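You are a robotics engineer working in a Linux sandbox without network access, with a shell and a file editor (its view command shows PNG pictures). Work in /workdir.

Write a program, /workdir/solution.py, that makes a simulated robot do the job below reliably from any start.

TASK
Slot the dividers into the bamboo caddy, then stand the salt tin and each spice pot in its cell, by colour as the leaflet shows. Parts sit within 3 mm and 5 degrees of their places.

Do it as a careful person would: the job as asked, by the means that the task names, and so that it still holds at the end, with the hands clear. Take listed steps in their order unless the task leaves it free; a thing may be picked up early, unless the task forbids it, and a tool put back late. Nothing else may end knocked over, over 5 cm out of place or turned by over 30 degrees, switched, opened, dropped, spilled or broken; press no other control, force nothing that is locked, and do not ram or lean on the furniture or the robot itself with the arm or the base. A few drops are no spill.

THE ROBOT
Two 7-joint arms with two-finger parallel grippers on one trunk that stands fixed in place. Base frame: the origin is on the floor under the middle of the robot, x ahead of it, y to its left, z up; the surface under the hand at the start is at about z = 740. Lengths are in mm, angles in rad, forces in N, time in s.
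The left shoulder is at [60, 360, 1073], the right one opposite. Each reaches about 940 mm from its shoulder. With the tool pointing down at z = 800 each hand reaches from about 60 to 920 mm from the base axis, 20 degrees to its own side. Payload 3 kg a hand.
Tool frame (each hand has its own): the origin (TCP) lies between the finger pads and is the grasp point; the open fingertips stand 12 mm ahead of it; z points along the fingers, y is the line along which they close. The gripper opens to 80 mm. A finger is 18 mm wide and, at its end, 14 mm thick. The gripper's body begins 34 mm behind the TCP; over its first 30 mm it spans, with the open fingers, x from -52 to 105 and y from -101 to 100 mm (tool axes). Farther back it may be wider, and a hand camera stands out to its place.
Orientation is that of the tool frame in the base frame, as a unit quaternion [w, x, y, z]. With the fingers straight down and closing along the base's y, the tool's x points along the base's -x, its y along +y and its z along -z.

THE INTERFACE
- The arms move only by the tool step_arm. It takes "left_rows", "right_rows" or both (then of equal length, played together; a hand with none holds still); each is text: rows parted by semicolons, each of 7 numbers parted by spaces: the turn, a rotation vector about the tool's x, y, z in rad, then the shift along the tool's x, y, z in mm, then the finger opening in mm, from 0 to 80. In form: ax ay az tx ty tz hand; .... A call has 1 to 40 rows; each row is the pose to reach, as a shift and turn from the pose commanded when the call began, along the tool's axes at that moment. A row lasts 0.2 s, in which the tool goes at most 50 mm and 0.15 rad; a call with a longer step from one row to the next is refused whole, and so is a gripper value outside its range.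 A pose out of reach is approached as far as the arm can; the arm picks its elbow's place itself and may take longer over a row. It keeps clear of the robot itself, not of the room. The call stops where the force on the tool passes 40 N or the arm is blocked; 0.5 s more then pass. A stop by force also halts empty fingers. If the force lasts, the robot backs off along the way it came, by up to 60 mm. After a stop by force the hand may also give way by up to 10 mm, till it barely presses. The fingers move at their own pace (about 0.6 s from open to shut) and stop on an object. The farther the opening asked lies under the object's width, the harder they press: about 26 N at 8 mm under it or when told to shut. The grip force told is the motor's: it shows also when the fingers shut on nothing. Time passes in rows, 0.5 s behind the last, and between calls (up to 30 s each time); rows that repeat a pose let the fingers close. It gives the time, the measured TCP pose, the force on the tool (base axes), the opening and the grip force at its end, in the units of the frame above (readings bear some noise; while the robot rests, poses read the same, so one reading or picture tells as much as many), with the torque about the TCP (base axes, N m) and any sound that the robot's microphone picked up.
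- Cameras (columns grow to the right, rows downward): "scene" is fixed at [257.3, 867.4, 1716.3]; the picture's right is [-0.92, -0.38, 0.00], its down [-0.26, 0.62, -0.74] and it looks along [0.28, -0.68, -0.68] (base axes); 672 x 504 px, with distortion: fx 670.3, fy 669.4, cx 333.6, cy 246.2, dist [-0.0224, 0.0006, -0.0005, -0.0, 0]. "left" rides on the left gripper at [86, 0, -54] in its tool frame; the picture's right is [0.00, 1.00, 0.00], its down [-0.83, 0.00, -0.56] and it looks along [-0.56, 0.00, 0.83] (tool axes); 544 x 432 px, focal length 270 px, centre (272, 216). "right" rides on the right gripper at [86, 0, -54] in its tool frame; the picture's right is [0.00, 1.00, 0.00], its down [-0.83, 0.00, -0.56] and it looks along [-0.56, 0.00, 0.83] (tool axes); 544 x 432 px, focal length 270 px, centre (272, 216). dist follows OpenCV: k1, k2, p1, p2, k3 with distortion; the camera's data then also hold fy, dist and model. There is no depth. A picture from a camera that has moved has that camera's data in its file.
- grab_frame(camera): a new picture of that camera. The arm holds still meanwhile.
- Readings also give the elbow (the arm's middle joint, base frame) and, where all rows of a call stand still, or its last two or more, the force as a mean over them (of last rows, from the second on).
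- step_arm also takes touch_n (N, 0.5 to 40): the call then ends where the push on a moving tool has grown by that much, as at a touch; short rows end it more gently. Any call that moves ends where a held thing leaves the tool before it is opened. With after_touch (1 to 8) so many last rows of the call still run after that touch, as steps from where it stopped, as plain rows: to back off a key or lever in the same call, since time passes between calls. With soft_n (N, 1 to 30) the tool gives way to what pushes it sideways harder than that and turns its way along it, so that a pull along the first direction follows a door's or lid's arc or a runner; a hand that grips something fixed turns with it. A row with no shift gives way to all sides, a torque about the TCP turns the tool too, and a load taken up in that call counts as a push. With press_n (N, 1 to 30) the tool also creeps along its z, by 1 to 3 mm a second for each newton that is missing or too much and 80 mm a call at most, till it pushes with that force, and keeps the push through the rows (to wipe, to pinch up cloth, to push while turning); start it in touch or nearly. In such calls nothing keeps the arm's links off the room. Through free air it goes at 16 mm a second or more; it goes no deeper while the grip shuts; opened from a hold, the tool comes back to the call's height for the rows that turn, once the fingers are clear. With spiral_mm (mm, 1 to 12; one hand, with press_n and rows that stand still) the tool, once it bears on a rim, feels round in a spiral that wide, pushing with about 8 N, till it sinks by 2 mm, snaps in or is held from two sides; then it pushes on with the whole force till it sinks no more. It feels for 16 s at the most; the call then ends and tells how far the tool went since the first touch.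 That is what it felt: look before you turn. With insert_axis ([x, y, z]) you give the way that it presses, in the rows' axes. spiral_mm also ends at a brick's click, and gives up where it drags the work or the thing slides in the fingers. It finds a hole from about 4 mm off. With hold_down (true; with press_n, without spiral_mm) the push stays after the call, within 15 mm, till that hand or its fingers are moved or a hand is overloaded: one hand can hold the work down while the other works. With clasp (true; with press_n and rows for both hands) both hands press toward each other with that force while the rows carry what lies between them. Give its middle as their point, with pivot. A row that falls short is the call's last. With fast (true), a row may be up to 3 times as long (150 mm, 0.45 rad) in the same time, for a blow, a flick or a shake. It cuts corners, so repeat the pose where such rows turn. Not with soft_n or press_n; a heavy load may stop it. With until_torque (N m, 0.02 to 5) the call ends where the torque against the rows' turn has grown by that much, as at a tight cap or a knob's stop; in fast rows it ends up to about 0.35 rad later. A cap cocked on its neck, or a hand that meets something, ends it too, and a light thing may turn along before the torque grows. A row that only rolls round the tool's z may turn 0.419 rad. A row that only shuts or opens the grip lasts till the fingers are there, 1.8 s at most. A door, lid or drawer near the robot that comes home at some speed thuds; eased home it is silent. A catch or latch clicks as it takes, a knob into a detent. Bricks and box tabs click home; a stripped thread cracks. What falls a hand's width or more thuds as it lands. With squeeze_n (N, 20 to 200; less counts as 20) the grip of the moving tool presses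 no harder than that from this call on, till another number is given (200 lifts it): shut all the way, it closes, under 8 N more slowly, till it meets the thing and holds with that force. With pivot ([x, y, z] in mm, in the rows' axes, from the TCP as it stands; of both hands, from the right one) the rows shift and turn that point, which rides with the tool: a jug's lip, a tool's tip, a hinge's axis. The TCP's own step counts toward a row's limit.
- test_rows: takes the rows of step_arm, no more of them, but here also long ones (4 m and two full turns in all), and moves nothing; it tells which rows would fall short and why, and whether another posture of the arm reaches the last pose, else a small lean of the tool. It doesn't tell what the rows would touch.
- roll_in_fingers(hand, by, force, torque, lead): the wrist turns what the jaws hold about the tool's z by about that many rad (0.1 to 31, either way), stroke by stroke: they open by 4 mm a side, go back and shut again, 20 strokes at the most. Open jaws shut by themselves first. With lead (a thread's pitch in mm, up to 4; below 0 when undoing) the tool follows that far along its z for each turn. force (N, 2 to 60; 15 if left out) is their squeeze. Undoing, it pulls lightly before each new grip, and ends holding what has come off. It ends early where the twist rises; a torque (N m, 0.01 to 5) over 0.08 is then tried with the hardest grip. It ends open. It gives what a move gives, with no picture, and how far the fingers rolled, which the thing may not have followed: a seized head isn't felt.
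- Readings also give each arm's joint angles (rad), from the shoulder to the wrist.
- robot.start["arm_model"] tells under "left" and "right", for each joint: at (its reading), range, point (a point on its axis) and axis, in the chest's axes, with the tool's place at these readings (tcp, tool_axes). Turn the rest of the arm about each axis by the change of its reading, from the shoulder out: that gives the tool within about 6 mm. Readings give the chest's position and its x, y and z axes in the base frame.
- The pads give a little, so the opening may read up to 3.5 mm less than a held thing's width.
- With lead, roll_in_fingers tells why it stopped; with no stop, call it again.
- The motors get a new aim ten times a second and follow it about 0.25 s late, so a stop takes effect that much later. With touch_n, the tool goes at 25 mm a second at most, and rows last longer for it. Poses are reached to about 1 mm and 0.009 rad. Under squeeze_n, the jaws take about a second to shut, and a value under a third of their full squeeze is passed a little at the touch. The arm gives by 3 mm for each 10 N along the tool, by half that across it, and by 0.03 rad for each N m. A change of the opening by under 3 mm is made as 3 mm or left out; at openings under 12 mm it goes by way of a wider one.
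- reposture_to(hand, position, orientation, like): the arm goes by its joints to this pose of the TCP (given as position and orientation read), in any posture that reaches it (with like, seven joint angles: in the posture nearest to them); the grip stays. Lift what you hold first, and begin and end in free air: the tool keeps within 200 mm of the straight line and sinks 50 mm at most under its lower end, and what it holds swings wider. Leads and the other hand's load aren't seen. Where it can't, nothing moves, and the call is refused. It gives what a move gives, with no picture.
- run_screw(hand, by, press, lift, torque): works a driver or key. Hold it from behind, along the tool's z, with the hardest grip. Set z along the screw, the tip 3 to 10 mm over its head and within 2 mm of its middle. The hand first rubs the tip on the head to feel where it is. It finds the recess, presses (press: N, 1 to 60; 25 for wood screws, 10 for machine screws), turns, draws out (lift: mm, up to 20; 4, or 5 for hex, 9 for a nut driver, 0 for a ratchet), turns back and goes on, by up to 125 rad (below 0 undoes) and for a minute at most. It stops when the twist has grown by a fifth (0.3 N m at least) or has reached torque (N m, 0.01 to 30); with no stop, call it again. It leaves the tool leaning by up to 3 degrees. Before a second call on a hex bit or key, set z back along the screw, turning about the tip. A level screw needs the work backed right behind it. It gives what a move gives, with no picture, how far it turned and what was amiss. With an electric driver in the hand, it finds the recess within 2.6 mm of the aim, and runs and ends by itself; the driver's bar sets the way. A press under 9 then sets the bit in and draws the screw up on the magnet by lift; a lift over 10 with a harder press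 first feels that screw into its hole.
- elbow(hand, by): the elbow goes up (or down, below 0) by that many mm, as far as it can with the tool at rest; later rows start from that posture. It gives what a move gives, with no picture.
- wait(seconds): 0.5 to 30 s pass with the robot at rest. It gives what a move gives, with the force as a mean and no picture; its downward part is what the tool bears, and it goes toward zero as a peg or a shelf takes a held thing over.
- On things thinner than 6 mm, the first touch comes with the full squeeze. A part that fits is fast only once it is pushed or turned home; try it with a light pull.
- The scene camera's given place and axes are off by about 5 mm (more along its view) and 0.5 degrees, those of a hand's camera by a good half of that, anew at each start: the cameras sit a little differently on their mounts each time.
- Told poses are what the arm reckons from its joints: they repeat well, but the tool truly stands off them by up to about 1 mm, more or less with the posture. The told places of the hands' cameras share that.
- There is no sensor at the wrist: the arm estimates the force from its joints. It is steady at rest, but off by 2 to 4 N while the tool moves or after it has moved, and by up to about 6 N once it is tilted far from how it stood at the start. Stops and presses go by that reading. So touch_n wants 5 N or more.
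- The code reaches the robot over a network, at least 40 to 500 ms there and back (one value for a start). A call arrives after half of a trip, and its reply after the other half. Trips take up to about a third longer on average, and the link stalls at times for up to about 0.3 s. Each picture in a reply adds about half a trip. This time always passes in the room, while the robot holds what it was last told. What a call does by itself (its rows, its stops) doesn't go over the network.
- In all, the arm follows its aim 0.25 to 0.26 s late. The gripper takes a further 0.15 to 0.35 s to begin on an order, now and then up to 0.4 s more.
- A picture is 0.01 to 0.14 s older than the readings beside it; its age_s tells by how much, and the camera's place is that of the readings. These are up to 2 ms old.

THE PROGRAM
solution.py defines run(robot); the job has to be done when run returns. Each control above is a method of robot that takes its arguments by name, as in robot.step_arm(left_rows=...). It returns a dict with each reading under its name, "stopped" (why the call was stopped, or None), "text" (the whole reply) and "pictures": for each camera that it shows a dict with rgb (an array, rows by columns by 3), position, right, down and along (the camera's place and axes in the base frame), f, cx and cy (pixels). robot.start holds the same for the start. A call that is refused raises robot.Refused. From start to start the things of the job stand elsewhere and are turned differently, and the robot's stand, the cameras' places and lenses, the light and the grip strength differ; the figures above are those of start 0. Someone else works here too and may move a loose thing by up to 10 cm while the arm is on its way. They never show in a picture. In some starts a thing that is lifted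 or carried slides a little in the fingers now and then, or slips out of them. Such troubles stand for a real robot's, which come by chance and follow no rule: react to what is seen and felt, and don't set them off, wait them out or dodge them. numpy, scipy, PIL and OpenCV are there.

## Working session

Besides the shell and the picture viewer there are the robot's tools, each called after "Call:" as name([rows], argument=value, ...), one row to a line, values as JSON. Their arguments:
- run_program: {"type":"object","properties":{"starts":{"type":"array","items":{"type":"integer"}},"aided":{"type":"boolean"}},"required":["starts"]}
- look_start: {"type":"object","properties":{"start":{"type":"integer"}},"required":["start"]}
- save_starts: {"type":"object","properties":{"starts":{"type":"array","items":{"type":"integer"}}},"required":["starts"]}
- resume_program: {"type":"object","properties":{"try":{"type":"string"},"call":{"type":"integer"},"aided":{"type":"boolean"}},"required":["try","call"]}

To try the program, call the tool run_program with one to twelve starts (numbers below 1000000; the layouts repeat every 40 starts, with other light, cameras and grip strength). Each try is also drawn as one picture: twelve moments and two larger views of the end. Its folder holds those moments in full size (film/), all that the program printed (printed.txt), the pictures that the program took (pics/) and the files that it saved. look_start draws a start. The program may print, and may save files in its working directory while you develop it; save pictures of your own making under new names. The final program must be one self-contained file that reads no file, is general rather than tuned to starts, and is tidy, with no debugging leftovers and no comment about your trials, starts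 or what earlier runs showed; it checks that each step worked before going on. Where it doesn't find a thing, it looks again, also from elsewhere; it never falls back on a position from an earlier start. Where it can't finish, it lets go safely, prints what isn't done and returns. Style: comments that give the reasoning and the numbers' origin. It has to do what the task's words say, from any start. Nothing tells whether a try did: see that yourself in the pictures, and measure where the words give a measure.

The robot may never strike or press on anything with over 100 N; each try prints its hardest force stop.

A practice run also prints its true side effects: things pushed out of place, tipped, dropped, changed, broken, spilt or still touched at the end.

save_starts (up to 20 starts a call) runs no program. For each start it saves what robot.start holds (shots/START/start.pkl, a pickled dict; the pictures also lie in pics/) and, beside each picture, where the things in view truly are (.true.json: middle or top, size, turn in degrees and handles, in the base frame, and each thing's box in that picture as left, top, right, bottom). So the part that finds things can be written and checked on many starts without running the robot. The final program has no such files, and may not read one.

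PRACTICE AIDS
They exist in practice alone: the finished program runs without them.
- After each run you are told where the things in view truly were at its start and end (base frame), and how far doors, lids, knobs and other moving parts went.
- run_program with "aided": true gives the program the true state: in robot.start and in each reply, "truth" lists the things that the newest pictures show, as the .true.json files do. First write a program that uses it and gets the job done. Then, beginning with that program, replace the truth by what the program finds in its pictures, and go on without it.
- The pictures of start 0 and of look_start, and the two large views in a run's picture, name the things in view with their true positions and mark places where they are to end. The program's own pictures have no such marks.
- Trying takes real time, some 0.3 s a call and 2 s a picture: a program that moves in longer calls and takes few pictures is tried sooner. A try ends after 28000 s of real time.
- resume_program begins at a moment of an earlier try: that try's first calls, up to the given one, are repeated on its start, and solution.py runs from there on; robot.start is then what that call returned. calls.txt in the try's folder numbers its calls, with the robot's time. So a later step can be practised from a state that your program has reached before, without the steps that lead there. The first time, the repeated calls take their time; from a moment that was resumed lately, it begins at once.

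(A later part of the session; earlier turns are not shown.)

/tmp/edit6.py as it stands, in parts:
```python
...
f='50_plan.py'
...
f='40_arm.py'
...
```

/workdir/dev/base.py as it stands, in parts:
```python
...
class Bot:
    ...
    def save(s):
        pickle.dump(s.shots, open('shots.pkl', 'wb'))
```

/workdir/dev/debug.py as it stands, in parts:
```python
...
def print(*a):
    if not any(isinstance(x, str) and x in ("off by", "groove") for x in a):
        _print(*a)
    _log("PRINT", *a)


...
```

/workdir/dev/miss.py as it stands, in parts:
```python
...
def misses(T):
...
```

Call:
run_program(starts=[104,105,106,107,108,109,110,111,112,113,114,115])

```text
start 104: the program ran to its end; ended at 561 s after 308 calls; force stops 0; side effects: none; picture: runs/039_start104/film.png
truly, at the start (base frame, mm): bamboo caddy middle [674.0, -44.0, 763.0], turned -90.0 degrees; long divider middle [642.0, 258.0, 768.0], turned 24.0 degrees; cross divider middle [615.0, 197.0, 768.0], turned 24.0 degrees; cross divider middle [633.0, 156.0, 768.0], turned 24.0 degrees; short divider middle [745.0, 231.0, 768.0], turned 24.0 degrees; paprika pot middle [606.0, -374.0, 783.0], turned -129.0 degrees; turmeric pot middle [759.0, -284.0, 783.0], turned 137.0 degrees; oregano pot middle [725.0, -436.0, 783.0], turned 32.0 degrees; cumin pot middle [540.0, -192.0, 783.0], turned -83.0 degrees; pepper pot middle [672.0, -253.0, 783.0], turned 124.0 degrees; juniper pot middle [512.0, -304.0, 783.0], turned 19.0 degrees; sea salt tin middle [511.0, -27.0, 781.0], turned -140.0 degrees; pulp strainer middle [595.0, -480.0, 755.0], turned -90.0 degrees; divider holder middle [660.0, 217.0, 749.0], turned -66.0 degrees; spouted juice bowl middle [716.0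, -571.0, 762.0], turned -102.0 degrees; drip dish middle [555.0, -625.0, 749.0], turned -90.0 degrees
truly, at the end (base frame, mm): bamboo caddy middle [674.0, -45.0, 763.0], turned -89.0 degrees; long divider middle [675.0, -45.0, 766.0], turned -89.0 degrees; cross divider middle [674.0, 15.0, 766.0], turned 1.0 degrees; cross divider middle [675.0, -104.0, 766.0], turned 1.0 degrees; short divider middle [646.0, -45.0, 766.0], turned 1.0 degrees; paprika pot middle [644.0, 46.0, 789.0], turned -160.0 degrees; turmeric pot middle [644.0, -15.0, 789.0], turned -129.0 degrees; oregano pot middle [646.0, -75.0, 789.0], turned -39.0 degrees; cumin pot middle [646.0, -134.0, 789.0], turned -96.0 degrees; pepper pot middle [704.0, 45.0, 789.0], turned 153.0 degrees; juniper pot middle [705.0, -133.0, 789.0], turned 48.0 degrees; sea salt tin middle [705.0, -43.0, 787.0], turned -89.0 degrees; pulp strainer middle [595.0, -480.0, 755.0], turned -90.0 degrees; drip dish middle [555.0, -625.0, 749.0], turned -90.0 degrees
Trouble: the right cross divider has caught on the rim.
Done.

start 105: the program ran to its end; ended at 726 s after 384 calls; force stops 0; side effects: none; picture: runs/039_start105/film.png
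truly, at the start (base frame, mm): bamboo caddy middle [722.0, 1.0, 763.0], turned -93.0 degrees; long divider middle [627.0, 311.0, 768.0], turned -33.0 degrees; cross divider middle [561.0, 301.0, 768.0], turned -33.0 degrees; cross divider middle [536.0, 264.0, 768.0], turned -33.0 degrees; short divider middle [660.0, 209.0, 768.0], turned -33.0 degrees; paprika pot middle [611.0, -306.0, 783.0], turned -130.0 degrees; turmeric pot middle [851.0, -291.0, 783.0], turned 108.0 degrees; oregano pot middle [710.0, -325.0, 783.0], turned -38.0 degrees; cumin pot middle [554.0, -111.0, 783.0], turned -30.0 degrees; pepper pot middle [638.0, -184.0, 783.0], turned -133.0 degrees; juniper pot middle [431.0, -105.0, 783.0], turned 179.0 degrees; sea salt tin middle [509.0, 55.0, 781.0], turned -105.0 degrees; divider holder middle [603.0, 274.0, 749.0], turned -123.0 degrees; pulp strainer middle [595.0, -430.0, 755.0], turned -90.0 degrees; leaflet middle [928.0, 33.0, 873.0], turned -93.0 degrees
truly, at the end (base frame, mm): bamboo caddy middle [721.0, 0.0, 763.0], turned -93.0 degrees; long divider middle [721.0, 1.0, 766.0], turned -93.0 degrees; cross divider middle [718.0, -60.0, 766.0], turned -3.0 degrees; cross divider middle [724.0, 60.0, 766.0], turned -3.0 degrees; short divider middle [692.0, 2.0, 766.0], turned -3.0 degrees; paprika pot middle [695.0, 92.0, 789.0], turned -27.0 degrees; turmeric pot middle [693.0, 32.0, 789.0], turned 123.0 degrees; oregano pot middle [689.0, -28.0, 789.0], turned 58.0 degrees; cumin pot middle [687.0, -87.0, 789.0], turned -59.0 degrees; pepper pot middle [755.0, 88.0, 789.0], turned -156.0 degrees; juniper pot middle [747.0, -90.0, 789.0], turned -173.0 degrees; sea salt tin middle [752.0, 0.0, 787.0], turned -93.0 degrees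; pulp strainer middle [595.0, -430.0, 755.0], turned -90.0 degrees; drip dish middle [555.0, -575.0, 749.0], turned -90.0 degrees; divider holder middle [603.0, 274.0, 749.0], turned -123.0 degrees
Trouble: the left arm did not arrive: stopped in row 7 (left hand): the held thing left the tool; the commanded pose is now the measured one.
Trouble: the left arm did not arrive: stopped in row 5 (left hand): the held thing left the tool; the commanded pose is now the measured one.
Done.

start 106: the program ran to its end; ended at 536 s after 298 calls; force stops 0; side effects: none; picture: runs/039_start106/film.png
truly, at the start (base frame, mm): bamboo caddy middle [789.0, 101.0, 763.0], turned -96.0 degrees; long divider middle [763.0, 394.0, 768.0], turned 14.0 degrees; cross divider middle [725.0, 338.0, 768.0], turned 14.0 degrees; cross divider middle [736.0, 295.0, 768.0], turned 14.0 degrees; short divider middle [859.0, 349.0, 768.0], turned 14.0 degrees; paprika pot middle [634.0, -169.0, 783.0], turned 59.0 degrees; turmeric pot middle [865.0, -104.0, 783.0], turned -68.0 degrees; oregano pot middle [807.0, -260.0, 783.0], turned 121.0 degrees; cumin pot middle [635.0, 26.0, 783.0], turned -130.0 degrees; pepper pot middle [767.0, -83.0, 783.0], turned -106.0 degrees; juniper pot middle [519.0, -29.0, 783.0], turned 39.0 degrees; sea salt tin middle [558.0, 155.0, 781.0], turned 24.0 degrees; pulp strainer middle [695.0, -330.0, 755.0], turned -90.0 degrees; divider holder middle [773.0, 350.0, 749.0], turned -76.0 degrees; spouted juice bowl middle [816.0, -421.0, 762.0], turned -102.0 degrees; drip dish middle [655.0, -475.0, 749.0], turned -90.0 degrees
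truly, at the end (base frame, mm): bamboo caddy middle [788.0, 101.0, 763.0], turned -96.0 degrees; long divider middle [788.0, 101.0, 766.0], turned -96.0 degrees; cross divider middle [794.0, 161.0, 766.0], turned -6.0 degrees; cross divider middle [783.0, 42.0, 766.0], turned 174.0 degrees; short divider middle [760.0, 104.0, 766.0], turned -5.0 degrees; paprika pot middle [767.0, 194.0, 789.0], turned 107.0 degrees; turmeric pot middle [763.0, 134.0, 789.0], turned -66.0 degrees; oregano pot middle [756.0, 75.0, 789.0], turned 97.0 degrees; cumin pot middle [748.0, 14.0, 789.0], turned 173.0 degrees; pepper pot middle [826.0, 188.0, 789.0], turned -146.0 degrees; juniper pot middle [810.0, 10.0, 789.0], turned 29.0 degrees; sea salt tin middle [818.0, 98.0, 787.0], turned 84.0 degrees; drip dish middle [655.0, -475.0, 749.0], turned -90.0 degrees
Trouble: the orange pot is not where it was.
Done.

start 107: the program ran to its end; ended at 559 s after 287 calls; force stops 0; side effects: none; picture: runs/039_start107/film.png
truly, at the start (base frame, mm): bamboo caddy middle [707.0, 31.0, 763.0], turned 78.0 degrees; long divider middle [622.0, 309.0, 768.0], turned 9.0 degrees; cross divider middle [580.0, 257.0, 768.0], turned 9.0 degrees; cross divider middle [587.0, 212.0, 768.0], turned 9.0 degrees; short divider middle [715.0, 256.0, 768.0], turned 9.0 degrees; paprika pot middle [587.0, -315.0, 783.0], turned 75.0 degrees; turmeric pot middle [773.0, -190.0, 783.0], turned -88.0 degrees; oregano pot middle [728.0, -345.0, 783.0], turned -39.0 degrees; cumin pot middle [524.0, -57.0, 783.0], turned 4.0 degrees; pepper pot middle [619.0, -163.0, 783.0], turned -118.0 degrees; juniper pot middle [470.0, -221.0, 783.0], turned -35.0 degrees; sea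 salt tin middle [528.0, 72.0, 781.0], turned -170.0 degrees; divider holder middle [629.0, 264.0, 749.0], turned -81.0 degrees; pulp strainer middle [595.0, -430.0, 755.0], turned -90.0 degrees; spouted juice bowl middle [716.0, -521.0, 762.0], turned -102.0 degrees; leaflet middle [932.0, 24.0, 873.0], turned -87.0 degrees
truly, at the end (base frame, mm): bamboo caddy middle [707.0, 31.0, 763.0], turned 78.0 degrees; long divider middle [707.0, 31.0, 766.0], turned -102.0 degrees; cross divider middle [695.0, -28.0, 766.0], turned -12.0 degrees; cross divider middle [720.0, 89.0, 766.0], turned -12.0 degrees; short divider middle [736.0, 24.0, 766.0], turned 168.0 degrees; paprika pot middle [719.0, -64.0, 789.0], turned 32.0 degrees; turmeric pot middle [731.0, -4.0, 789.0], turned -15.0 degrees; oregano pot middle [742.0, 55.0, 789.0], turned -62.0 degrees; cumin pot middle [756.0, 112.0, 789.0], turned 40.0 degrees; pepper pot middle [660.0, -50.0, 789.0], turned -97.0 degrees; juniper pot middle [697.0, 124.0, 789.0], turned -27.0 degrees; sea salt tin middle [678.0, 38.0, 787.0], turned -102.0 degrees; pulp strainer middle [595.0, -430.0, 755.0], turned -90.0 degrees; drip dish middle [555.0, -575.0, 749.0], turned -90.0 degrees
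Done.

start 108: the program ran to its end; ended at 497 s after 303 calls; force stops 0; side effects: none; picture: runs/039_start108/film.png
truly, at the start (base frame, mm): bamboo caddy middle [656.0, 50.0, 763.0], turned -91.0 degrees; long divider middle [676.0, 375.0, 768.0], turned -5.0 degrees; cross divider middle [623.0, 335.0, 768.0], turned -5.0 degrees; cross divider middle [619.0, 290.0, 768.0], turned -5.0 degrees; short divider middle [753.0, 301.0, 768.0], turned -5.0 degrees; paprika pot middle [613.0, -225.0, 783.0], turned 148.0 degrees; turmeric pot middle [731.0, -146.0, 783.0], turned -87.0 degrees; oregano pot middle [732.0, -223.0, 783.0], turned -149.0 degrees; cumin pot middle [518.0, -26.0, 783.0], turned 39.0 degrees; pepper pot middle [653.0, -143.0, 783.0], turned -87.0 degrees; juniper pot middle [416.0, -118.0, 783.0], turned -68.0 degrees; sea salt tin middle [508.0, 179.0, 781.0], turned 92.0 degrees; divider holder middle [672.0, 331.0, 749.0], turned -95.0 degrees; pulp strainer middle [595.0, -380.0, 755.0], turned -90.0 degrees; leaflet middle [896.0, 10.0, 873.0], turned -86.0 degrees
truly, at the end (base frame, mm): bamboo caddy middle [657.0, 49.0, 763.0], turned -91.0 degrees; long divider middle [657.0, 49.0, 766.0], turned -91.0 degrees; cross divider middle [658.0, 109.0, 766.0], turned -1.0 degrees; cross divider middle [656.0, -11.0, 766.0], turned -1.0 degrees; short divider middle [628.0, 50.0, 766.0], turned -1.0 degrees; paprika pot middle [627.0, 141.0, 789.0], turned -120.0 degrees; turmeric pot middle [628.0, 79.0, 789.0], turned -120.0 degrees; oregano pot middle [626.0, 19.0, 789.0], turned -63.0 degrees; cumin pot middle [627.0, -39.0, 789.0], turned 1.0 degrees; pepper pot middle [688.0, 139.0, 789.0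], turned -135.0 degrees; juniper pot middle [685.0, -42.0, 789.0], turned -67.0 degrees; sea salt tin middle [687.0, 49.0, 787.0], turned 90.0 degrees; drip dish middle [555.0, -525.0, 749.0], turned -90.0 degrees; pulp strainer middle [595.0, -380.0, 755.0], turned -90.0 degrees
Trouble: the left arm did not arrive: stopped in row 5 (left hand): the held thing left the tool; the commanded pose is now the measured one.
Done.

start 109: the program ran to its end; ended at 733 s after 366 calls; force stops 0; side effects: none; picture: runs/039_start109/film.png
truly, at the start (base frame, mm): bamboo caddy middle [796.0, 104.0, 763.0], turned -93.0 degrees; long divider middle [681.0, 404.0, 768.0], turned -27.0 degrees; cross divider middle [616.0, 387.0, 768.0], turned -27.0 degrees; cross divider middle [595.0, 347.0, 768.0], turned -27.0 degrees; short divider middle [724.0, 307.0, 768.0], turned -27.0 degrees; paprika pot middle [728.0, -206.0, 783.0], turned 105.0 degrees; turmeric pot middle [835.0, -84.0, 783.0], turned 70.0 degrees; oregano pot middle [843.0, -231.0, 783.0], turned -103.0 degrees; cumin pot middle [579.0, -44.0, 783.0], turned -64.0 degrees; pepper pot middle [757.0, -124.0, 783.0], turned 92.0 degrees; juniper pot middle [607.0, -170.0, 783.0], turned 125.0 degrees; sea salt tin middle [641.0, 102.0, 781.0], turned 24.0 degrees; pulp strainer middle [695.0, -330.0, 755.0], turned -90.0 degrees; divider holder middle [660.0, 364.0, 749.0], turned -117.0 degrees; drip dish middle [655.0, -475.0, 749.0], turned -90.0 degrees
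truly, at the end (base frame, mm): bamboo caddy middle [795.0, 103.0, 763.0], turned -92.0 degrees; long divider middle [796.0, 104.0, 766.0], turned -92.0 degrees; cross divider middle [798.0, 164.0, 766.0], turned 178.0 degrees; cross divider middle [793.0, 44.0, 766.0], turned -2.0 degrees; short divider middle [767.0, 104.0, 766.0], turned -2.0 degrees; paprika pot middle [770.0, 195.0, 789.0], turned 132.0 degrees; turmeric pot middle [768.0, 135.0, 789.0], turned 51.0 degrees; oregano pot middle [765.0, 75.0, 789.0], turned -135.0 degrees; cumin pot middle [763.0, 14.0, 789.0], turned -114.0 degrees; pepper pot middle [830.0, 192.0, 789.0], turned 54.0 degrees; juniper pot middle [822.0, 13.0, 789.0], turned 168.0 degrees; sea salt tin middle [826.0, 101.0, 787.0], turned 87.0 degrees; drip dish middle [655.0, -475.0, 749.0], turned -90.0 degrees; divider holder middle [660.0, 365.0, 749.0], turned -117.0 degrees
Trouble: the long divider has caught on the rim.
Trouble: the left arm did not arrive: stopped in row 6 (left hand): the held thing left the tool; the commanded pose is now the measured one.
Done.

start 110: the program ran to its end; ended at 612 s after 324 calls; force stops 0; side effects: none; picture: runs/039_start110/film.png
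truly, at the start (base frame, mm): bamboo caddy middle [794.0, 107.0, 763.0], turned -113.0 degrees; long divider middle [755.0, 417.0, 768.0], turned -14.0 degrees; cross divider middle [696.0, 386.0, 768.0], turned -14.0 degrees; cross divider middle [684.0, 342.0, 768.0], turned -14.0 degrees; short divider middle [819.0, 332.0, 768.0], turned -14.0 degrees; paprika pot middle [575.0, -230.0, 783.0], turned -119.0 degrees; turmeric pot middle [852.0, -95.0, 783.0], turned -92.0 degrees; oregano pot middle [823.0, -220.0, 783.0], turned 26.0 degrees; cumin pot middle [502.0, -47.0, 783.0], turned 79.0 degrees; pepper pot middle [742.0, -133.0, 783.0], turned -70.0 degrees; juniper pot middle [609.0, -110.0, 783.0], turned 62.0 degrees; sea salt tin middle [583.0, 51.0, 781.0], turned 38.0 degrees; pulp strainer middle [695.0, -330.0, 755.0], turned -90.0 degrees; divider holder middle [744.0, 374.0, 749.0], turned -104.0 degrees; drip dish middle [655.0, -475.0, 749.0], turned -90.0 degrees; spouted juice bowl middle [816.0, -421.0, 762.0], turned -102.0 degrees
truly, at the end (base frame, mm): bamboo caddy middle [773.0, 109.0, 763.0], turned -112.0 degrees; long divider middle [773.0, 110.0, 766.0], turned -113.0 degrees; cross divider middle [797.0, 165.0, 766.0], turned -23.0 degrees; cross divider middle [751.0, 54.0, 766.0], turned -22.0 degrees; short divider middle [747.0, 121.0, 766.0], turned -22.0 degrees; paprika pot middle [781.0, 203.0, 789.0], turned -83.0 degrees; turmeric pot middle [759.0, 148.0, 789.0], turned -125.0 degrees; oregano pot middle [736.0, 93.0, 789.0], turned -18.0 degrees; cumin pot middle [711.0, 37.0, 789.0], turned 9.0 degrees; pepper pot middle [837.0, 181.0, 789.0], turned 0.0 degrees; juniper pot middle [768.0, 15.0, 789.0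], turned 47.0 degrees; sea salt tin middle [801.0, 98.0, 787.0], turned 67.0 degrees; drip dish middle [655.0, -475.0, 749.0], turned -90.0 degrees
Trouble: the leaflet cannot be read.
Done.

start 111: the program ran to its end; ended at 635 s after 382 calls; force stops 0; side effects: none; picture: runs/039_start111/film.png
truly, at the start (base frame, mm): bamboo caddy middle [664.0, 159.0, 763.0], turned -82.0 degrees; long divider middle [659.0, 478.0, 768.0], turned 26.0 degrees; cross divider middle [633.0, 416.0, 768.0], turned 26.0 degrees; cross divider middle [653.0, 376.0, 768.0], turned 26.0 degrees; short divider middle [763.0, 454.0, 768.0], turned 26.0 degrees; paprika pot middle [553.0, -124.0, 783.0], turned -179.0 degrees; turmeric pot middle [753.0, -53.0, 783.0], turned -108.0 degrees; oregano pot middle [884.0, -126.0, 783.0], turned 47.0 degrees; cumin pot middle [476.0, 159.0, 783.0], turned 47.0 degrees; pepper pot middle [651.0, -29.0, 783.0], turned -53.0 degrees; juniper pot middle [403.0, 57.0, 783.0], turned -91.0 degrees; sea salt tin middle [484.0, 324.0, 781.0], turned -94.0 degrees; pulp strainer middle [595.0, -280.0, 755.0], turned -90.0 degrees; divider holder middle [678.0, 438.0, 749.0], turned -64.0 degrees; drip dish middle [555.0, -425.0, 749.0], turned -90.0 degrees; spouted juice bowl middle [716.0, -371.0, 762.0], turned -102.0 degrees
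truly, at the end (base frame, mm): bamboo caddy middle [664.0, 160.0, 763.0], turned -82.0 degrees; long divider middle [664.0, 160.0, 766.0], turned -82.0 degrees; cross divider middle [672.0, 101.0, 766.0], turned -172.0 degrees; cross divider middle [656.0, 219.0, 766.0], turned 8.0 degrees; short divider middle [635.0, 156.0, 766.0], turned 8.0 degrees; paprika pot middle [622.0, 245.0, 789.0], turned -113.0 degrees; turmeric pot middle [630.0, 186.0, 789.0], turned -135.0 degrees; oregano pot middle [639.0, 127.0, 789.0], turned 61.0 degrees; cumin pot middle [647.0, 68.0, 789.0], turned 10.0 degrees; pepper pot middle [683.0, 252.0, 789.0], turned -57.0 degrees; juniper pot middle [707.0, 74.0, 789.0], turned -92.0 degrees; sea salt tin middle [694.0, 164.0, 787.0], turned -82.0 degrees; drip dish middle [555.0, -425.0, 749.0], turned -90.0 degrees; pulp strainer middle [595.0, -280.0, 755.0], turned -90.0 degrees; drive spindle middle [585.0, -625.0, 766.0], turned -90.0 degrees
Trouble: the left arm did not arrive: stopped in row 7 (left hand): the held thing left the tool; the commanded pose is now the measured one.
Trouble: the left cross divider has caught on the rim.
Trouble: the left arm did not arrive: stopped in row 9 (left hand): the held thing left the tool; the commanded pose is now the measured one.
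Trouble: the left arm did not arrive: stopped in row 4 (left hand): the held thing left the tool; the commanded pose is now the measured one.
Done.

start 112: the program ran to its end; ended at 527 s after 324 calls; force stops 0; side effects: none; picture: runs/039_start112/film.png
truly, at the start (base frame, mm): bamboo caddy middle [811.0, 19.0, 763.0], turned -86.0 degrees; long divider middle [767.0, 321.0, 768.0], turned -2.0 degrees; cross divider middle [716.0, 277.0, 768.0], turned -2.0 degrees; cross divider middle [715.0, 232.0, 768.0], turned -2.0 degrees; short divider middle [849.0, 251.0, 768.0], turned -2.0 degrees; paprika pot middle [628.0, -317.0, 783.0], turned 5.0 degrees; turmeric pot middle [840.0, -170.0, 783.0], turned -20.0 degrees; oregano pot middle [816.0, -359.0, 783.0], turned -79.0 degrees; cumin pot middle [539.0, 19.0, 783.0], turned 156.0 degrees; pepper pot middle [730.0, -201.0, 783.0], turned -88.0 degrees; juniper pot middle [611.0, -183.0, 783.0], turned -178.0 degrees; sea salt tin middle [606.0, 113.0, 781.0], turned -165.0 degrees; pulp strainer middle [695.0, -430.0, 755.0], turned -90.0 degrees; divider holder middle [766.0, 276.0, 749.0], turned -92.0 degrees; drip dish middle [655.0, -575.0, 749.0], turned -90.0 degrees
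truly, at the end (base frame, mm): bamboo caddy middle [794.0, 20.0, 763.0], turned -86.0 degrees; long divider middle [794.0, 20.0, 766.0], turned -86.0 degrees; cross divider middle [798.0, -40.0, 766.0], turned 4.0 degrees; cross divider middle [790.0, 80.0, 766.0], turned -176.0 degrees; short divider middle [765.0, 18.0, 766.0], turned 4.0 degrees; paprika pot middle [758.0, 108.0, 789.0], turned -30.0 degrees; turmeric pot middle [763.0, 48.0, 789.0], turned 0.0 degrees; oregano pot middle [767.0, -11.0, 789.0], turned -89.0 degrees; cumin pot middle [771.0, -72.0, 789.0], turned 120.0 degrees; pepper pot middle [817.0, 111.0, 789.0], turned -126.0 degrees; juniper pot middle [831.0, -67.0, 789.0], turned -179.0 degrees; sea salt tin middle [824.0, 22.0, 787.0], turned 94.0 degrees
Trouble: the short divider is stuck 18 mm over its seat.
Done.

start 113: the program ran to its end; ended at 463 s after 281 calls; force stops 0; side effects: none; picture: runs/039_start113/film.png
truly, at the start (base frame, mm): bamboo caddy middle [739.0, 81.0, 763.0], turned -93.0 degrees; long divider middle [647.0, 368.0, 768.0], turned -15.0 degrees; cross divider middle [587.0, 338.0, 768.0], turned -15.0 degrees; cross divider middle [575.0, 295.0, 768.0], turned -15.0 degrees; short divider middle [709.0, 282.0, 768.0], turned -15.0 degrees; paprika pot middle [643.0, -259.0, 783.0], turned -55.0 degrees; turmeric pot middle [810.0, -129.0, 783.0], turned -164.0 degrees; oregano pot middle [747.0, -259.0, 783.0], turned -132.0 degrees; cumin pot middle [556.0, 5.0, 783.0], turned 71.0 degrees; pepper pot middle [689.0, -139.0, 783.0], turned -79.0 degrees; juniper pot middle [556.0, -152.0, 783.0], turned 169.0 degrees; sea salt tin middle [587.0, 155.0, 781.0], turned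 151.0 degrees; pulp strainer middle [645.0, -380.0, 755.0], turned -90.0 degrees; divider holder middle [635.0, 325.0, 749.0], turned -105.0 degrees; drip dish middle [605.0, -525.0, 749.0], turned -90.0 degrees; spouted juice bowl middle [766.0, -471.0, 762.0], turned -102.0 degrees
truly, at the end (base frame, mm): bamboo caddy middle [739.0, 80.0, 763.0], turned -93.0 degrees; long divider middle [739.0, 80.0, 766.0], turned -93.0 degrees; cross divider middle [743.0, 140.0, 766.0], turned -3.0 degrees; cross divider middle [737.0, 20.0, 766.0], turned -3.0 degrees; short divider middle [711.0, 82.0, 766.0], turned -2.0 degrees; paprika pot middle [715.0, 172.0, 789.0], turned -37.0 degrees; turmeric pot middle [711.0, 111.0, 789.0], turned 176.0 degrees; oregano pot middle [708.0, 52.0, 789.0], turned -160.0 degrees; cumin pot middle [705.0, -9.0, 789.0], turned 102.0 degrees; pepper pot middle [773.0, 169.0, 789.0], turned -129.0 degrees; juniper pot middle [766.0, -10.0, 789.0], turned 173.0 degrees; sea salt tin middle [770.0, 78.0, 787.0], turned 87.0 degrees; drip dish middle [605.0, -525.0, 749.0], turned -90.0 degrees; pulp strainer middle [645.0, -380.0, 755.0], turned -90.0 degrees; divider holder middle [634.0, 325.0, 749.0], turned -105.0 degrees
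Done.

start 114: the program ran to its end; ended at 586 s after 297 calls; force stops 0; side effects: none; picture: runs/039_start114/film.png
truly, at the start (base frame, mm): bamboo caddy middle [736.0, -25.0, 763.0], turned -86.0 degrees; long divider middle [551.0, 268.0, 768.0], turned 24.0 degrees; cross divider middle [523.0, 206.0, 768.0], turned 24.0 degrees; cross divider middle [541.0, 165.0, 768.0], turned 24.0 degrees; short divider middle [654.0, 239.0, 768.0], turned 24.0 degrees; paprika pot middle [649.0, -310.0, 783.0], turned 48.0 degrees; turmeric pot middle [764.0, -202.0, 783.0], turned 103.0 degrees; oregano pot middle [840.0, -294.0, 783.0], turned 19.0 degrees; cumin pot middle [600.0, -120.0, 783.0], turned -161.0 degrees; pepper pot middle [667.0, -212.0, 783.0], turned -130.0 degrees; juniper pot middle [561.0, -238.0, 783.0], turned -111.0 degrees; sea salt tin middle [506.0, -12.0, 781.0], turned -57.0 degrees; pulp strainer middle [595.0, -480.0, 755.0], turned -90.0 degrees; divider holder middle [568.0, 226.0, 749.0], turned -66.0 degrees; spouted juice bowl middle [716.0, -571.0, 762.0], turned -102.0 degrees; drip dish middle [555.0, -625.0, 749.0], turned -90.0 degrees
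truly, at the end (base frame, mm): bamboo caddy middle [735.0, -25.0, 763.0], turned -86.0 degrees; long divider middle [735.0, -25.0, 766.0], turned -86.0 degrees; cross divider middle [731.0, 35.0, 766.0], turned 4.0 degrees; cross divider middle [739.0, -85.0, 766.0], turned -176.0 degrees; short divider middle [707.0, -27.0, 766.0], turned 4.0 degrees; paprika pot middle [700.0, 63.0, 789.0], turned 25.0 degrees; turmeric pot middle [705.0, 4.0, 789.0], turned 78.0 degrees; oregano pot middle [708.0, -57.0, 789.0], turned -60.0 degrees; cumin pot middle [712.0, -116.0, 789.0], turned 177.0 degrees; pepper pot middle [759.0, 67.0, 789.0], turned 170.0 degrees; juniper pot middle [772.0, -113.0, 789.0], turned -90.0 degrees; sea salt tin middle [766.0, -23.0, 787.0], turned -86.0 degrees; pulp strainer middle [595.0, -480.0, 755.0], turned -90.0 degrees; drip dish middle [555.0, -625.0, 749.0], turned -90.0 degrees; divider holder middle [568.0, 226.0, 749.0], turned -66.0 degrees
Done.

start 115: the program ran to its end; ended at 668 s after 387 calls; force stops 0; side effects: none; picture: runs/039_start115/film.png
truly, at the start (base frame, mm): bamboo caddy middle [778.0, 68.0, 763.0], turned -94.0 degrees; long divider middle [633.0, 329.0, 768.0], turned -2.0 degrees; cross divider middle [582.0, 285.0, 768.0], turned -2.0 degrees; cross divider middle [581.0, 240.0, 768.0], turned -2.0 degrees; short divider middle [715.0, 259.0, 768.0], turned -2.0 degrees; paprika pot middle [684.0, -269.0, 783.0], turned 45.0 degrees; turmeric pot middle [807.0, -165.0, 783.0], turned 48.0 degrees; oregano pot middle [900.0, -236.0, 783.0], turned 153.0 degrees; cumin pot middle [503.0, -99.0, 783.0], turned -143.0 degrees; pepper pot middle [648.0, -100.0, 783.0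], turned 114.0 degrees; juniper pot middle [558.0, -191.0, 783.0], turned -21.0 degrees; sea salt tin middle [589.0, 56.0, 781.0], turned 81.0 degrees; pulp strainer middle [645.0, -380.0, 755.0], turned -90.0 degrees; divider holder middle [632.0, 284.0, 749.0], turned -92.0 degrees; spouted juice bowl middle [766.0, -471.0, 762.0], turned -102.0 degrees; drip dish middle [605.0, -525.0, 749.0], turned -90.0 degrees
truly, at the end (base frame, mm): bamboo caddy middle [779.0, 69.0, 763.0], turned -94.0 degrees; long divider middle [779.0, 69.0, 766.0], turned -94.0 degrees; cross divider middle [775.0, 9.0, 766.0], turned -4.0 degrees; cross divider middle [784.0, 129.0, 766.0], turned -4.0 degrees; short divider middle [751.0, 71.0, 766.0], turned -4.0 degrees; paprika pot middle [756.0, 161.0, 789.0], turned 90.0 degrees; turmeric pot middle [753.0, 101.0, 789.0], turned 20.0 degrees; oregano pot middle [748.0, 41.0, 789.0], turned 163.0 degrees; cumin pot middle [743.0, -19.0, 789.0], turned -172.0 degrees; pepper pot middle [816.0, 157.0, 789.0], turned 105.0 degrees; juniper pot middle [803.0, -25.0, 789.0], turned -20.0 degrees; sea salt tin middle [810.0, 66.0, 787.0], turned 86.0 degrees; drip dish middle [605.0, -525.0, 749.0], turned -90.0 degrees; pulp strainer middle [645.0, -380.0, 755.0], turned -90.0 degrees; divider holder middle [632.0, 284.0, 749.0], turned -92.0 degrees
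Trouble: the right arm did not arrive: stopped in row 6 (right hand): the held thing left the tool; the commanded pose is now the measured one.
Trouble: the right arm did not arrive: stopped in row 4 (right hand): the held thing left the tool; the commanded pose is now the measured one.
Trouble: the caddy is not where it was.
Trouble: the caddy is not where it was.
Trouble: the caddy is not where it was.
Done.
```

```bash
cd /workdir && ls runs/039_start115 runs/039_start115/film | head -30; grep -l "truly" -r runs/039_start115 2>/dev/null | head
```

```text
runs/039_start115:
calls.txt
film
film.png
pics
printed.txt
solution.py

runs/039_start115/film:
00_0s.png
01_33s.png
02_69s.png
03_96s.png
04_123s.png
05_156s.png
06_213s.png
07_267s.png
08_336s.png
09_424s.png
10_557s.png
11_668s.png
```

View /workdir/runs/039_start115/film.png

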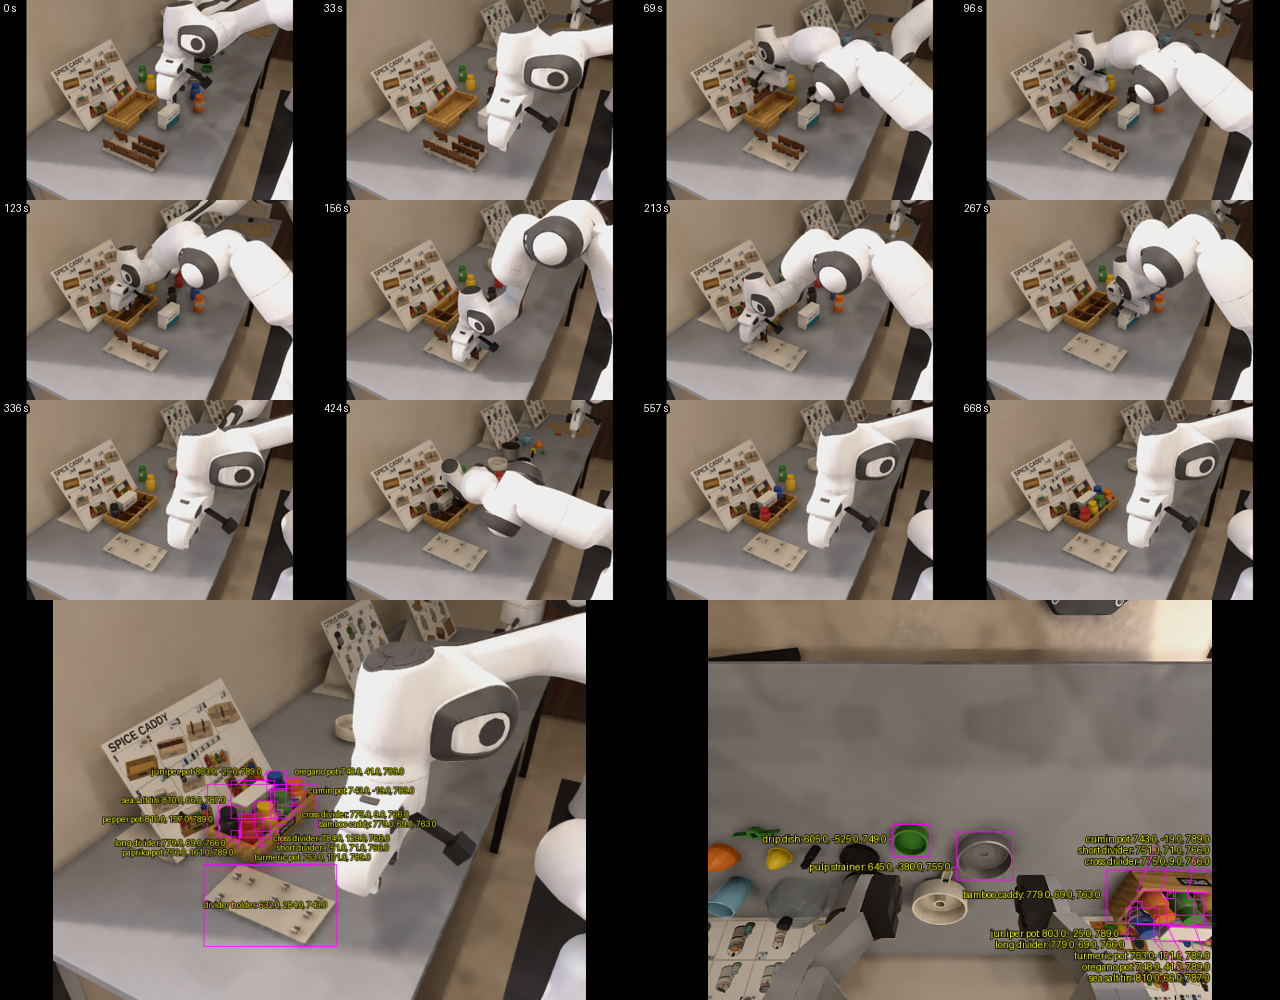

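```bash
cd /workdir && cat > dev/m39.py <<'EOF'
exec(open('dev/miss.py').read().split("if __name__")[0])
N=['long divider','cross divider','cross divider','short divider','paprika pot','turmeric pot','oregano pot','cumin pot','pepper pot','juniper pot','sea salt tin']
D='''104 674 -45 -89|675 -45 674 15 675 -104 646 -45 644 46 644 -15 646 -75 646 -134 704 45 705 -133 705 -43|-89 1 1 1 -89
105 721 0 -93|721 1 718 -60 724 60 692 2 695 92 693 32 689 -28 687 -87 755 88 747 -90 752 0|-93 -3 -3 -3 -93
106 788 101 -96|788 101 794 161 783 42 760 104 767 194 763 134 756 75 748 14 826 188 810 10 818 98|-96 -6 174 -5 84
107 707 31 78|707 31 695 -28 720 89 736 24 719 -64 731 -4 742 55 756 112 660 -50 697 124 678 38|-102 -12 -12 168 -102
108 657 49 -91|657 49 658 109 656 -11 628 50 627 141 628 79 626 19 627 -39 688 139 685 -42 687 49|-91 -1 -1 -1 90
109 795 103 -92|796 104 798 164 793 44 767 104 770 195 768 135 765 75 763 14 830 192 822 13 826 101|-92 178 -2 -2 87
110 773 109 -112|773 110 797 165 751 54 747 121 781 203 759 148 736 93 711 37 837 181 768 15 801 98|-113 -23 -22 -22 67
111 664 160 -82|664 160 672 101 656 219 635 156 622 245 630 186 639 127 647 68 683 252 707 74 694 164|-82 -172 8 8 -82
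112 794 20 -86|794 20 798 -40 790 80 765 18 758 108 763 48 767 -11 771 -72 817 111 831 -67 824 22|-86 4 -176 4 94
113 739 80 -93|739 80 743 140 737 20 711 82 715 172 711 111 708 52 705 -9 773 169 766 -10 770 78|-93 -3 -3 -2 87
114 735 -25 -86|735 -25 731 35 739 -85 707 -27 700 63 705 4 708 -57 712 -116 759 67 772 -113 766 -23|-86 4 -176 4 -86
115 779 69 -94|779 69 775 9 784 129 751 71 756 161 753 101 748 41 743 -19 816 157 803 -25 810 66|-94 -4 -4 -4 86'''
for line in D.splitlines():
    a,b,c=[list(map(float,p.split())) for p in line.split('|')]
    T=[dict(name='bamboo caddy',centre=a[1:3]+[0],yaw=a[3])]+[dict(name=n,centre=b[2*i:2*i+2]+[0]) for i,n in enumerate(N)]
    m=[(round(float(np.linalg.norm(d)),1),n) for n,d,z in misses(T)]
    turn=max(abs((y-a[3]-o+90)%180-90) for y,o in zip(c,(0,90,90,90,0)))
    print(int(a[0]),max(m),'turn',turn)
EOF
python dev/m39.py; python - <<'EOF'
from PIL import Image
import glob
ims=[]
for s in range(104,116):
    p=sorted(glob.glob(f'/workdir/runs/039_start{s}/pics/*.png'),key=lambda f:int(f.split('/')[-1].split('_')[0]))[-2]
    ims.append(Image.open(p).convert('RGB').rotate(180).resize((408,324)))
M=Image.new('RGB',(408*4,324*3))
for i,im in enumerate(ims): M.paste(im,(408*(i%4),324*(i//4)))
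M.save('/workdir/pics/ends39.png')
EOF
```

```text
104 (2.0, 'sea salt tin') turn 0.0
105 (1.8, 'sea salt tin') turn 0.0
106 (1.9, 'turmeric pot') turn 1.0
107 (1.7, 'paprika pot') turn 0.0
108 (2.2, 'paprika pot') turn 1.0
109 (2.0, 'turmeric pot') turn 1.0
110 (2.2, 'turmeric pot') turn 1.0
111 (1.9, 'pepper pot') turn 0.0
112 (1.3, 'oregano pot') turn 0.0
113 (2.1, 'juniper pot') turn 1.0
114 (2.3, 'turmeric pot') turn 0.0
115 (2.2, 'juniper pot') turn 0.0
```

View /workdir/pics/ends39.png

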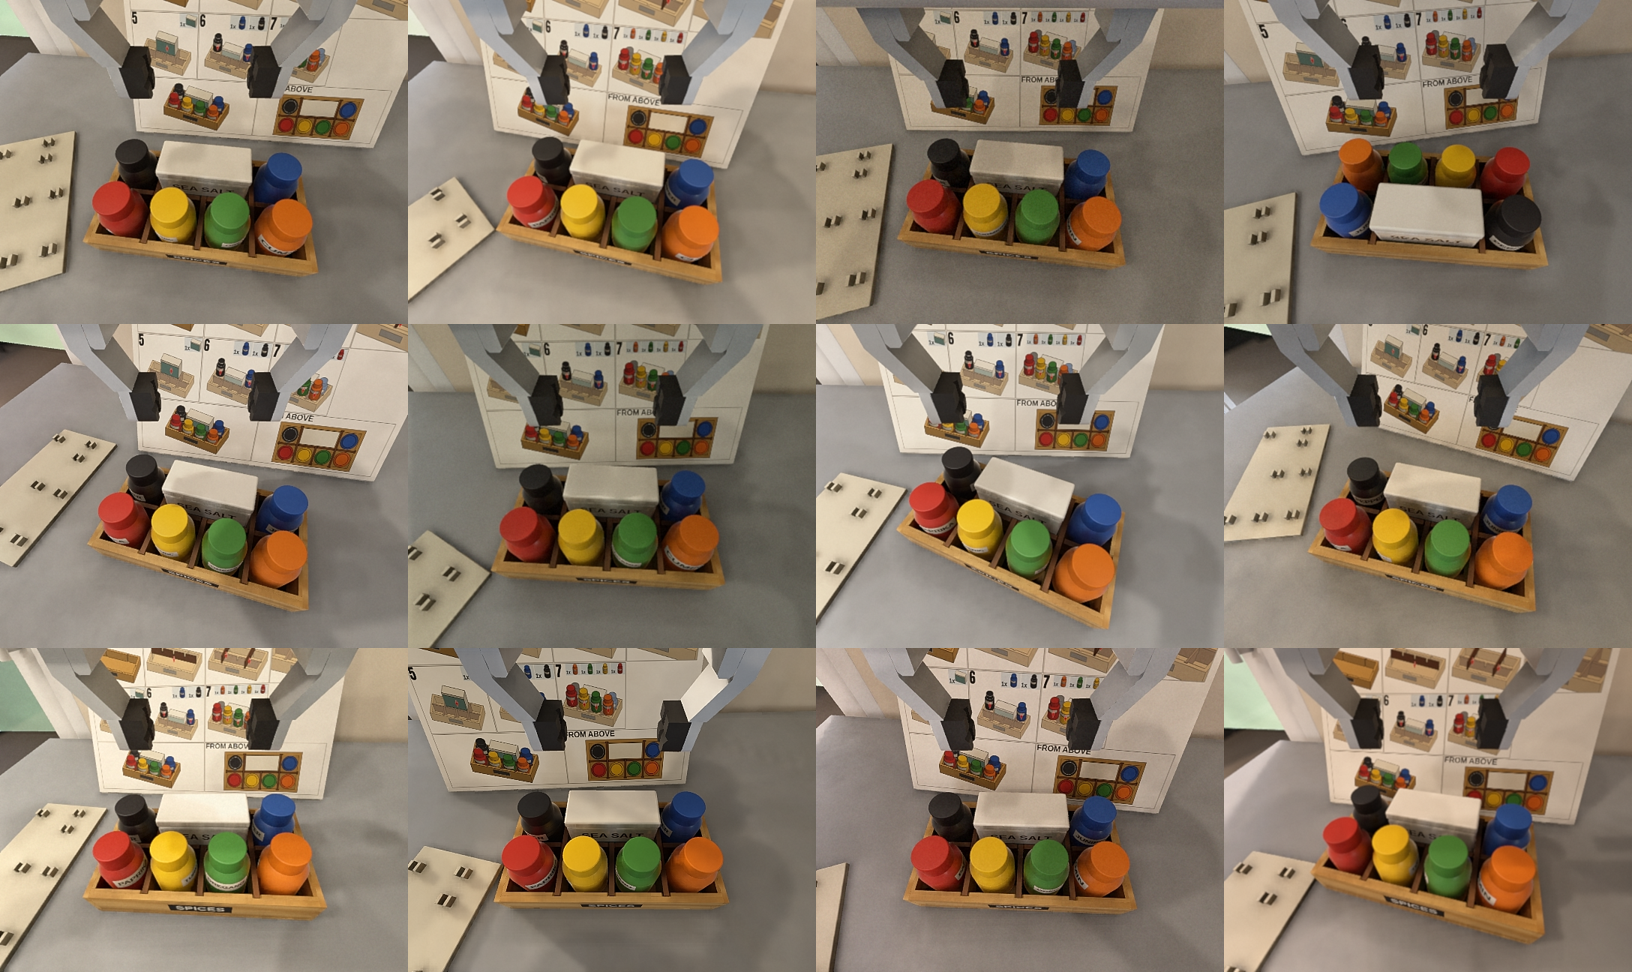

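```bash
cd /workdir && ls runs/039_start115/pics | grep png | tr '\n' ' ' | cut -c1-2200; python - <<'EOF'
from PIL import Image, ImageDraw
import glob
P=sorted(glob.glob('/workdir/runs/039_start115/pics/*.png'),key=lambda f:int(f.split('/')[-1].split('_')[0]))[-62:-14]
M=Image.new('RGB',(204*8,162*6))
for i,p in enumerate(P):
    im=Image.open(p).convert('RGB').rotate(180).resize((204,162)); ImageDraw.Draw(im).text((2,150),p.split('/')[-1][:-4],fill='yellow'); M.paste(im,(204*(i%8),162*(i//8)))
M.save('/workdir/pics/m.png')
EOF
```

```text
000_left.png 000_right.png 000_scene.png 002_left.png 004_left.png 007_right.png 009_right.png 013_right.png 016_right.png 018_right.png 022_left.png 025_left.png 027_left.png 030_left.png 034_left.png 039_left.png 045_left.png 046_right.png 050_left.png 051_right.png 057_left.png 058_right.png 064_left.png 065_right.png 069_left.png 073_left.png 078_left.png 084_left.png 085_right.png 089_left.png 090_right.png 098_left.png 099_right.png 105_left.png 106_right.png 110_left.png 114_left.png 118_left.png 124_left.png 125_right.png 128_left.png 129_right.png 137_left.png 138_right.png 144_left.png 145_right.png 149_left.png 151_left.png 154_left.png 159_left.png 165_left.png 166_right.png 169_left.png 170_right.png 181_left.png 182_right.png 188_left.png 189_right.png 192_left.png 196_left.png 200_left.png 203_left.png 213_left.png 215_left.png 219_left.png 223_left.png 226_left.png 233_left.png 236_right.png 239_right.png 246_right.png 248_right.png 251_right.png 254_right.png 258_right.png 267_left.png 271_left.png 276_left.png 279_left.png 285_left.png 288_right.png 291_right.png 298_right.png 300_right.png 302_right.png 305_right.png 309_right.png 313_right.png 316_right.png 318_right.png 321_right.png 324_right.png 326_right.png 329_right.png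 332_right.png 336_right.png 344_left.png 347_left.png 352_left.png 355_left.png 365_left.png 369_right.png 372_right.png 377_right.png 380_right.png 387_right.png 389_right.png 392_right.png 396_right.png 399_right.png 409_right.png 411_right.png 414_right.png 418_right.png 421_right.png 428_right.png 430_right.png 432_right.png 
```

View /workdir/pics/m.png

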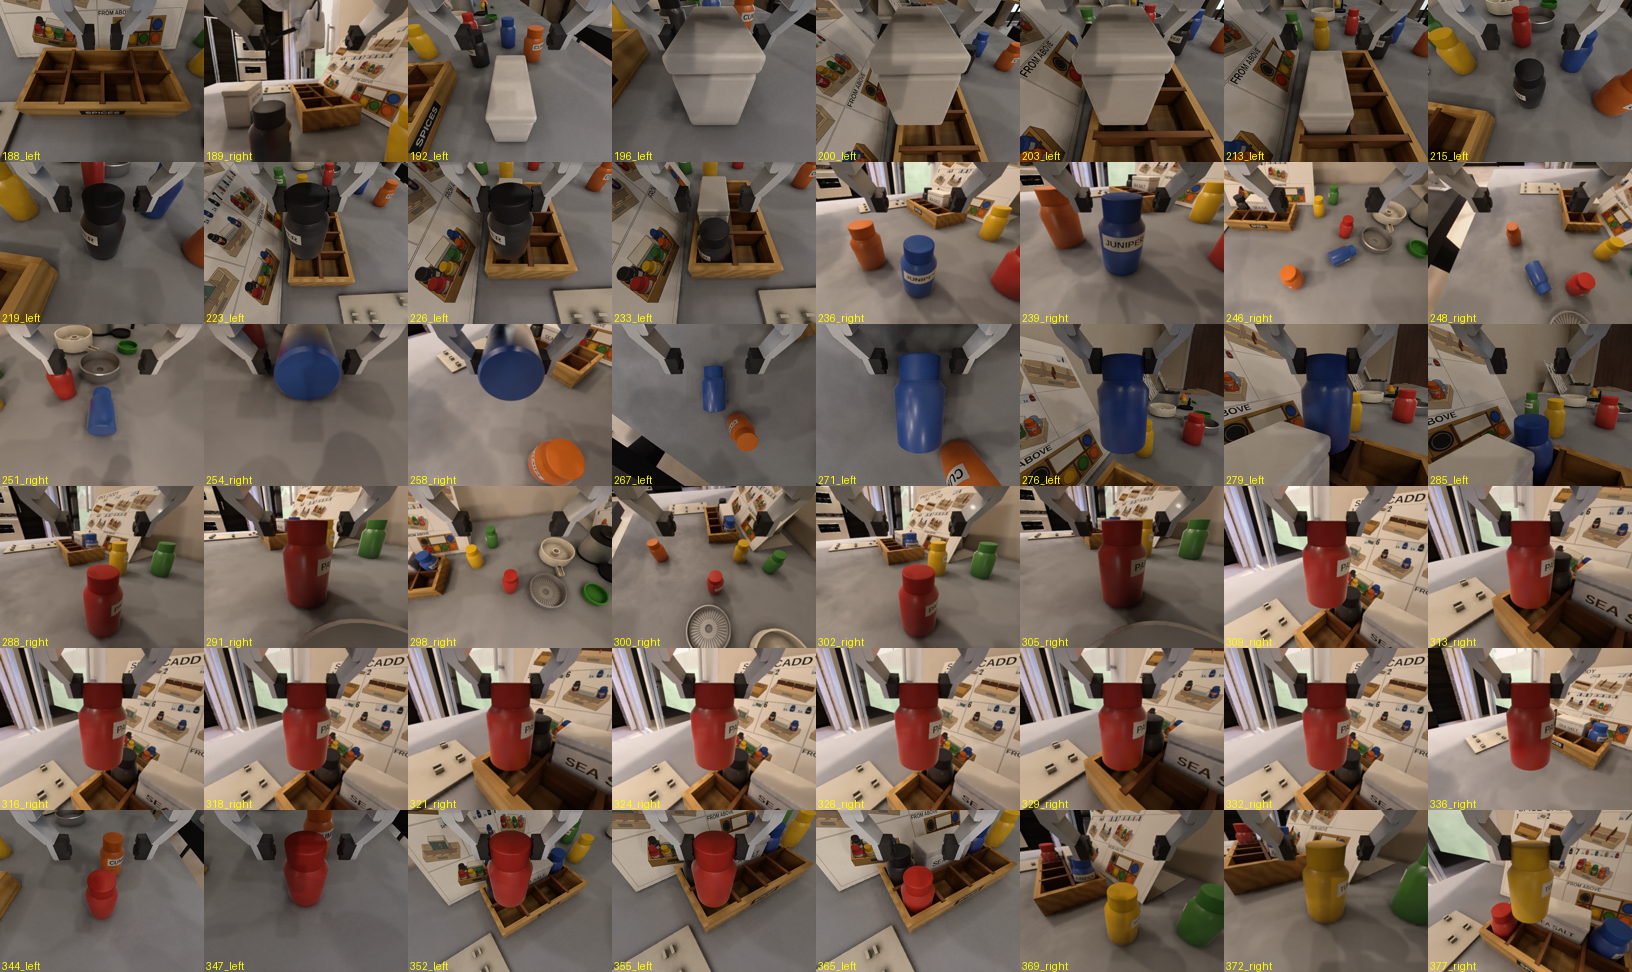

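Call:
save_starts(starts=[110])

```text
shots/110: start.pkl, pics/000_scene.true.json, pics/000_right.true.json, pics/000_left.true.json
```

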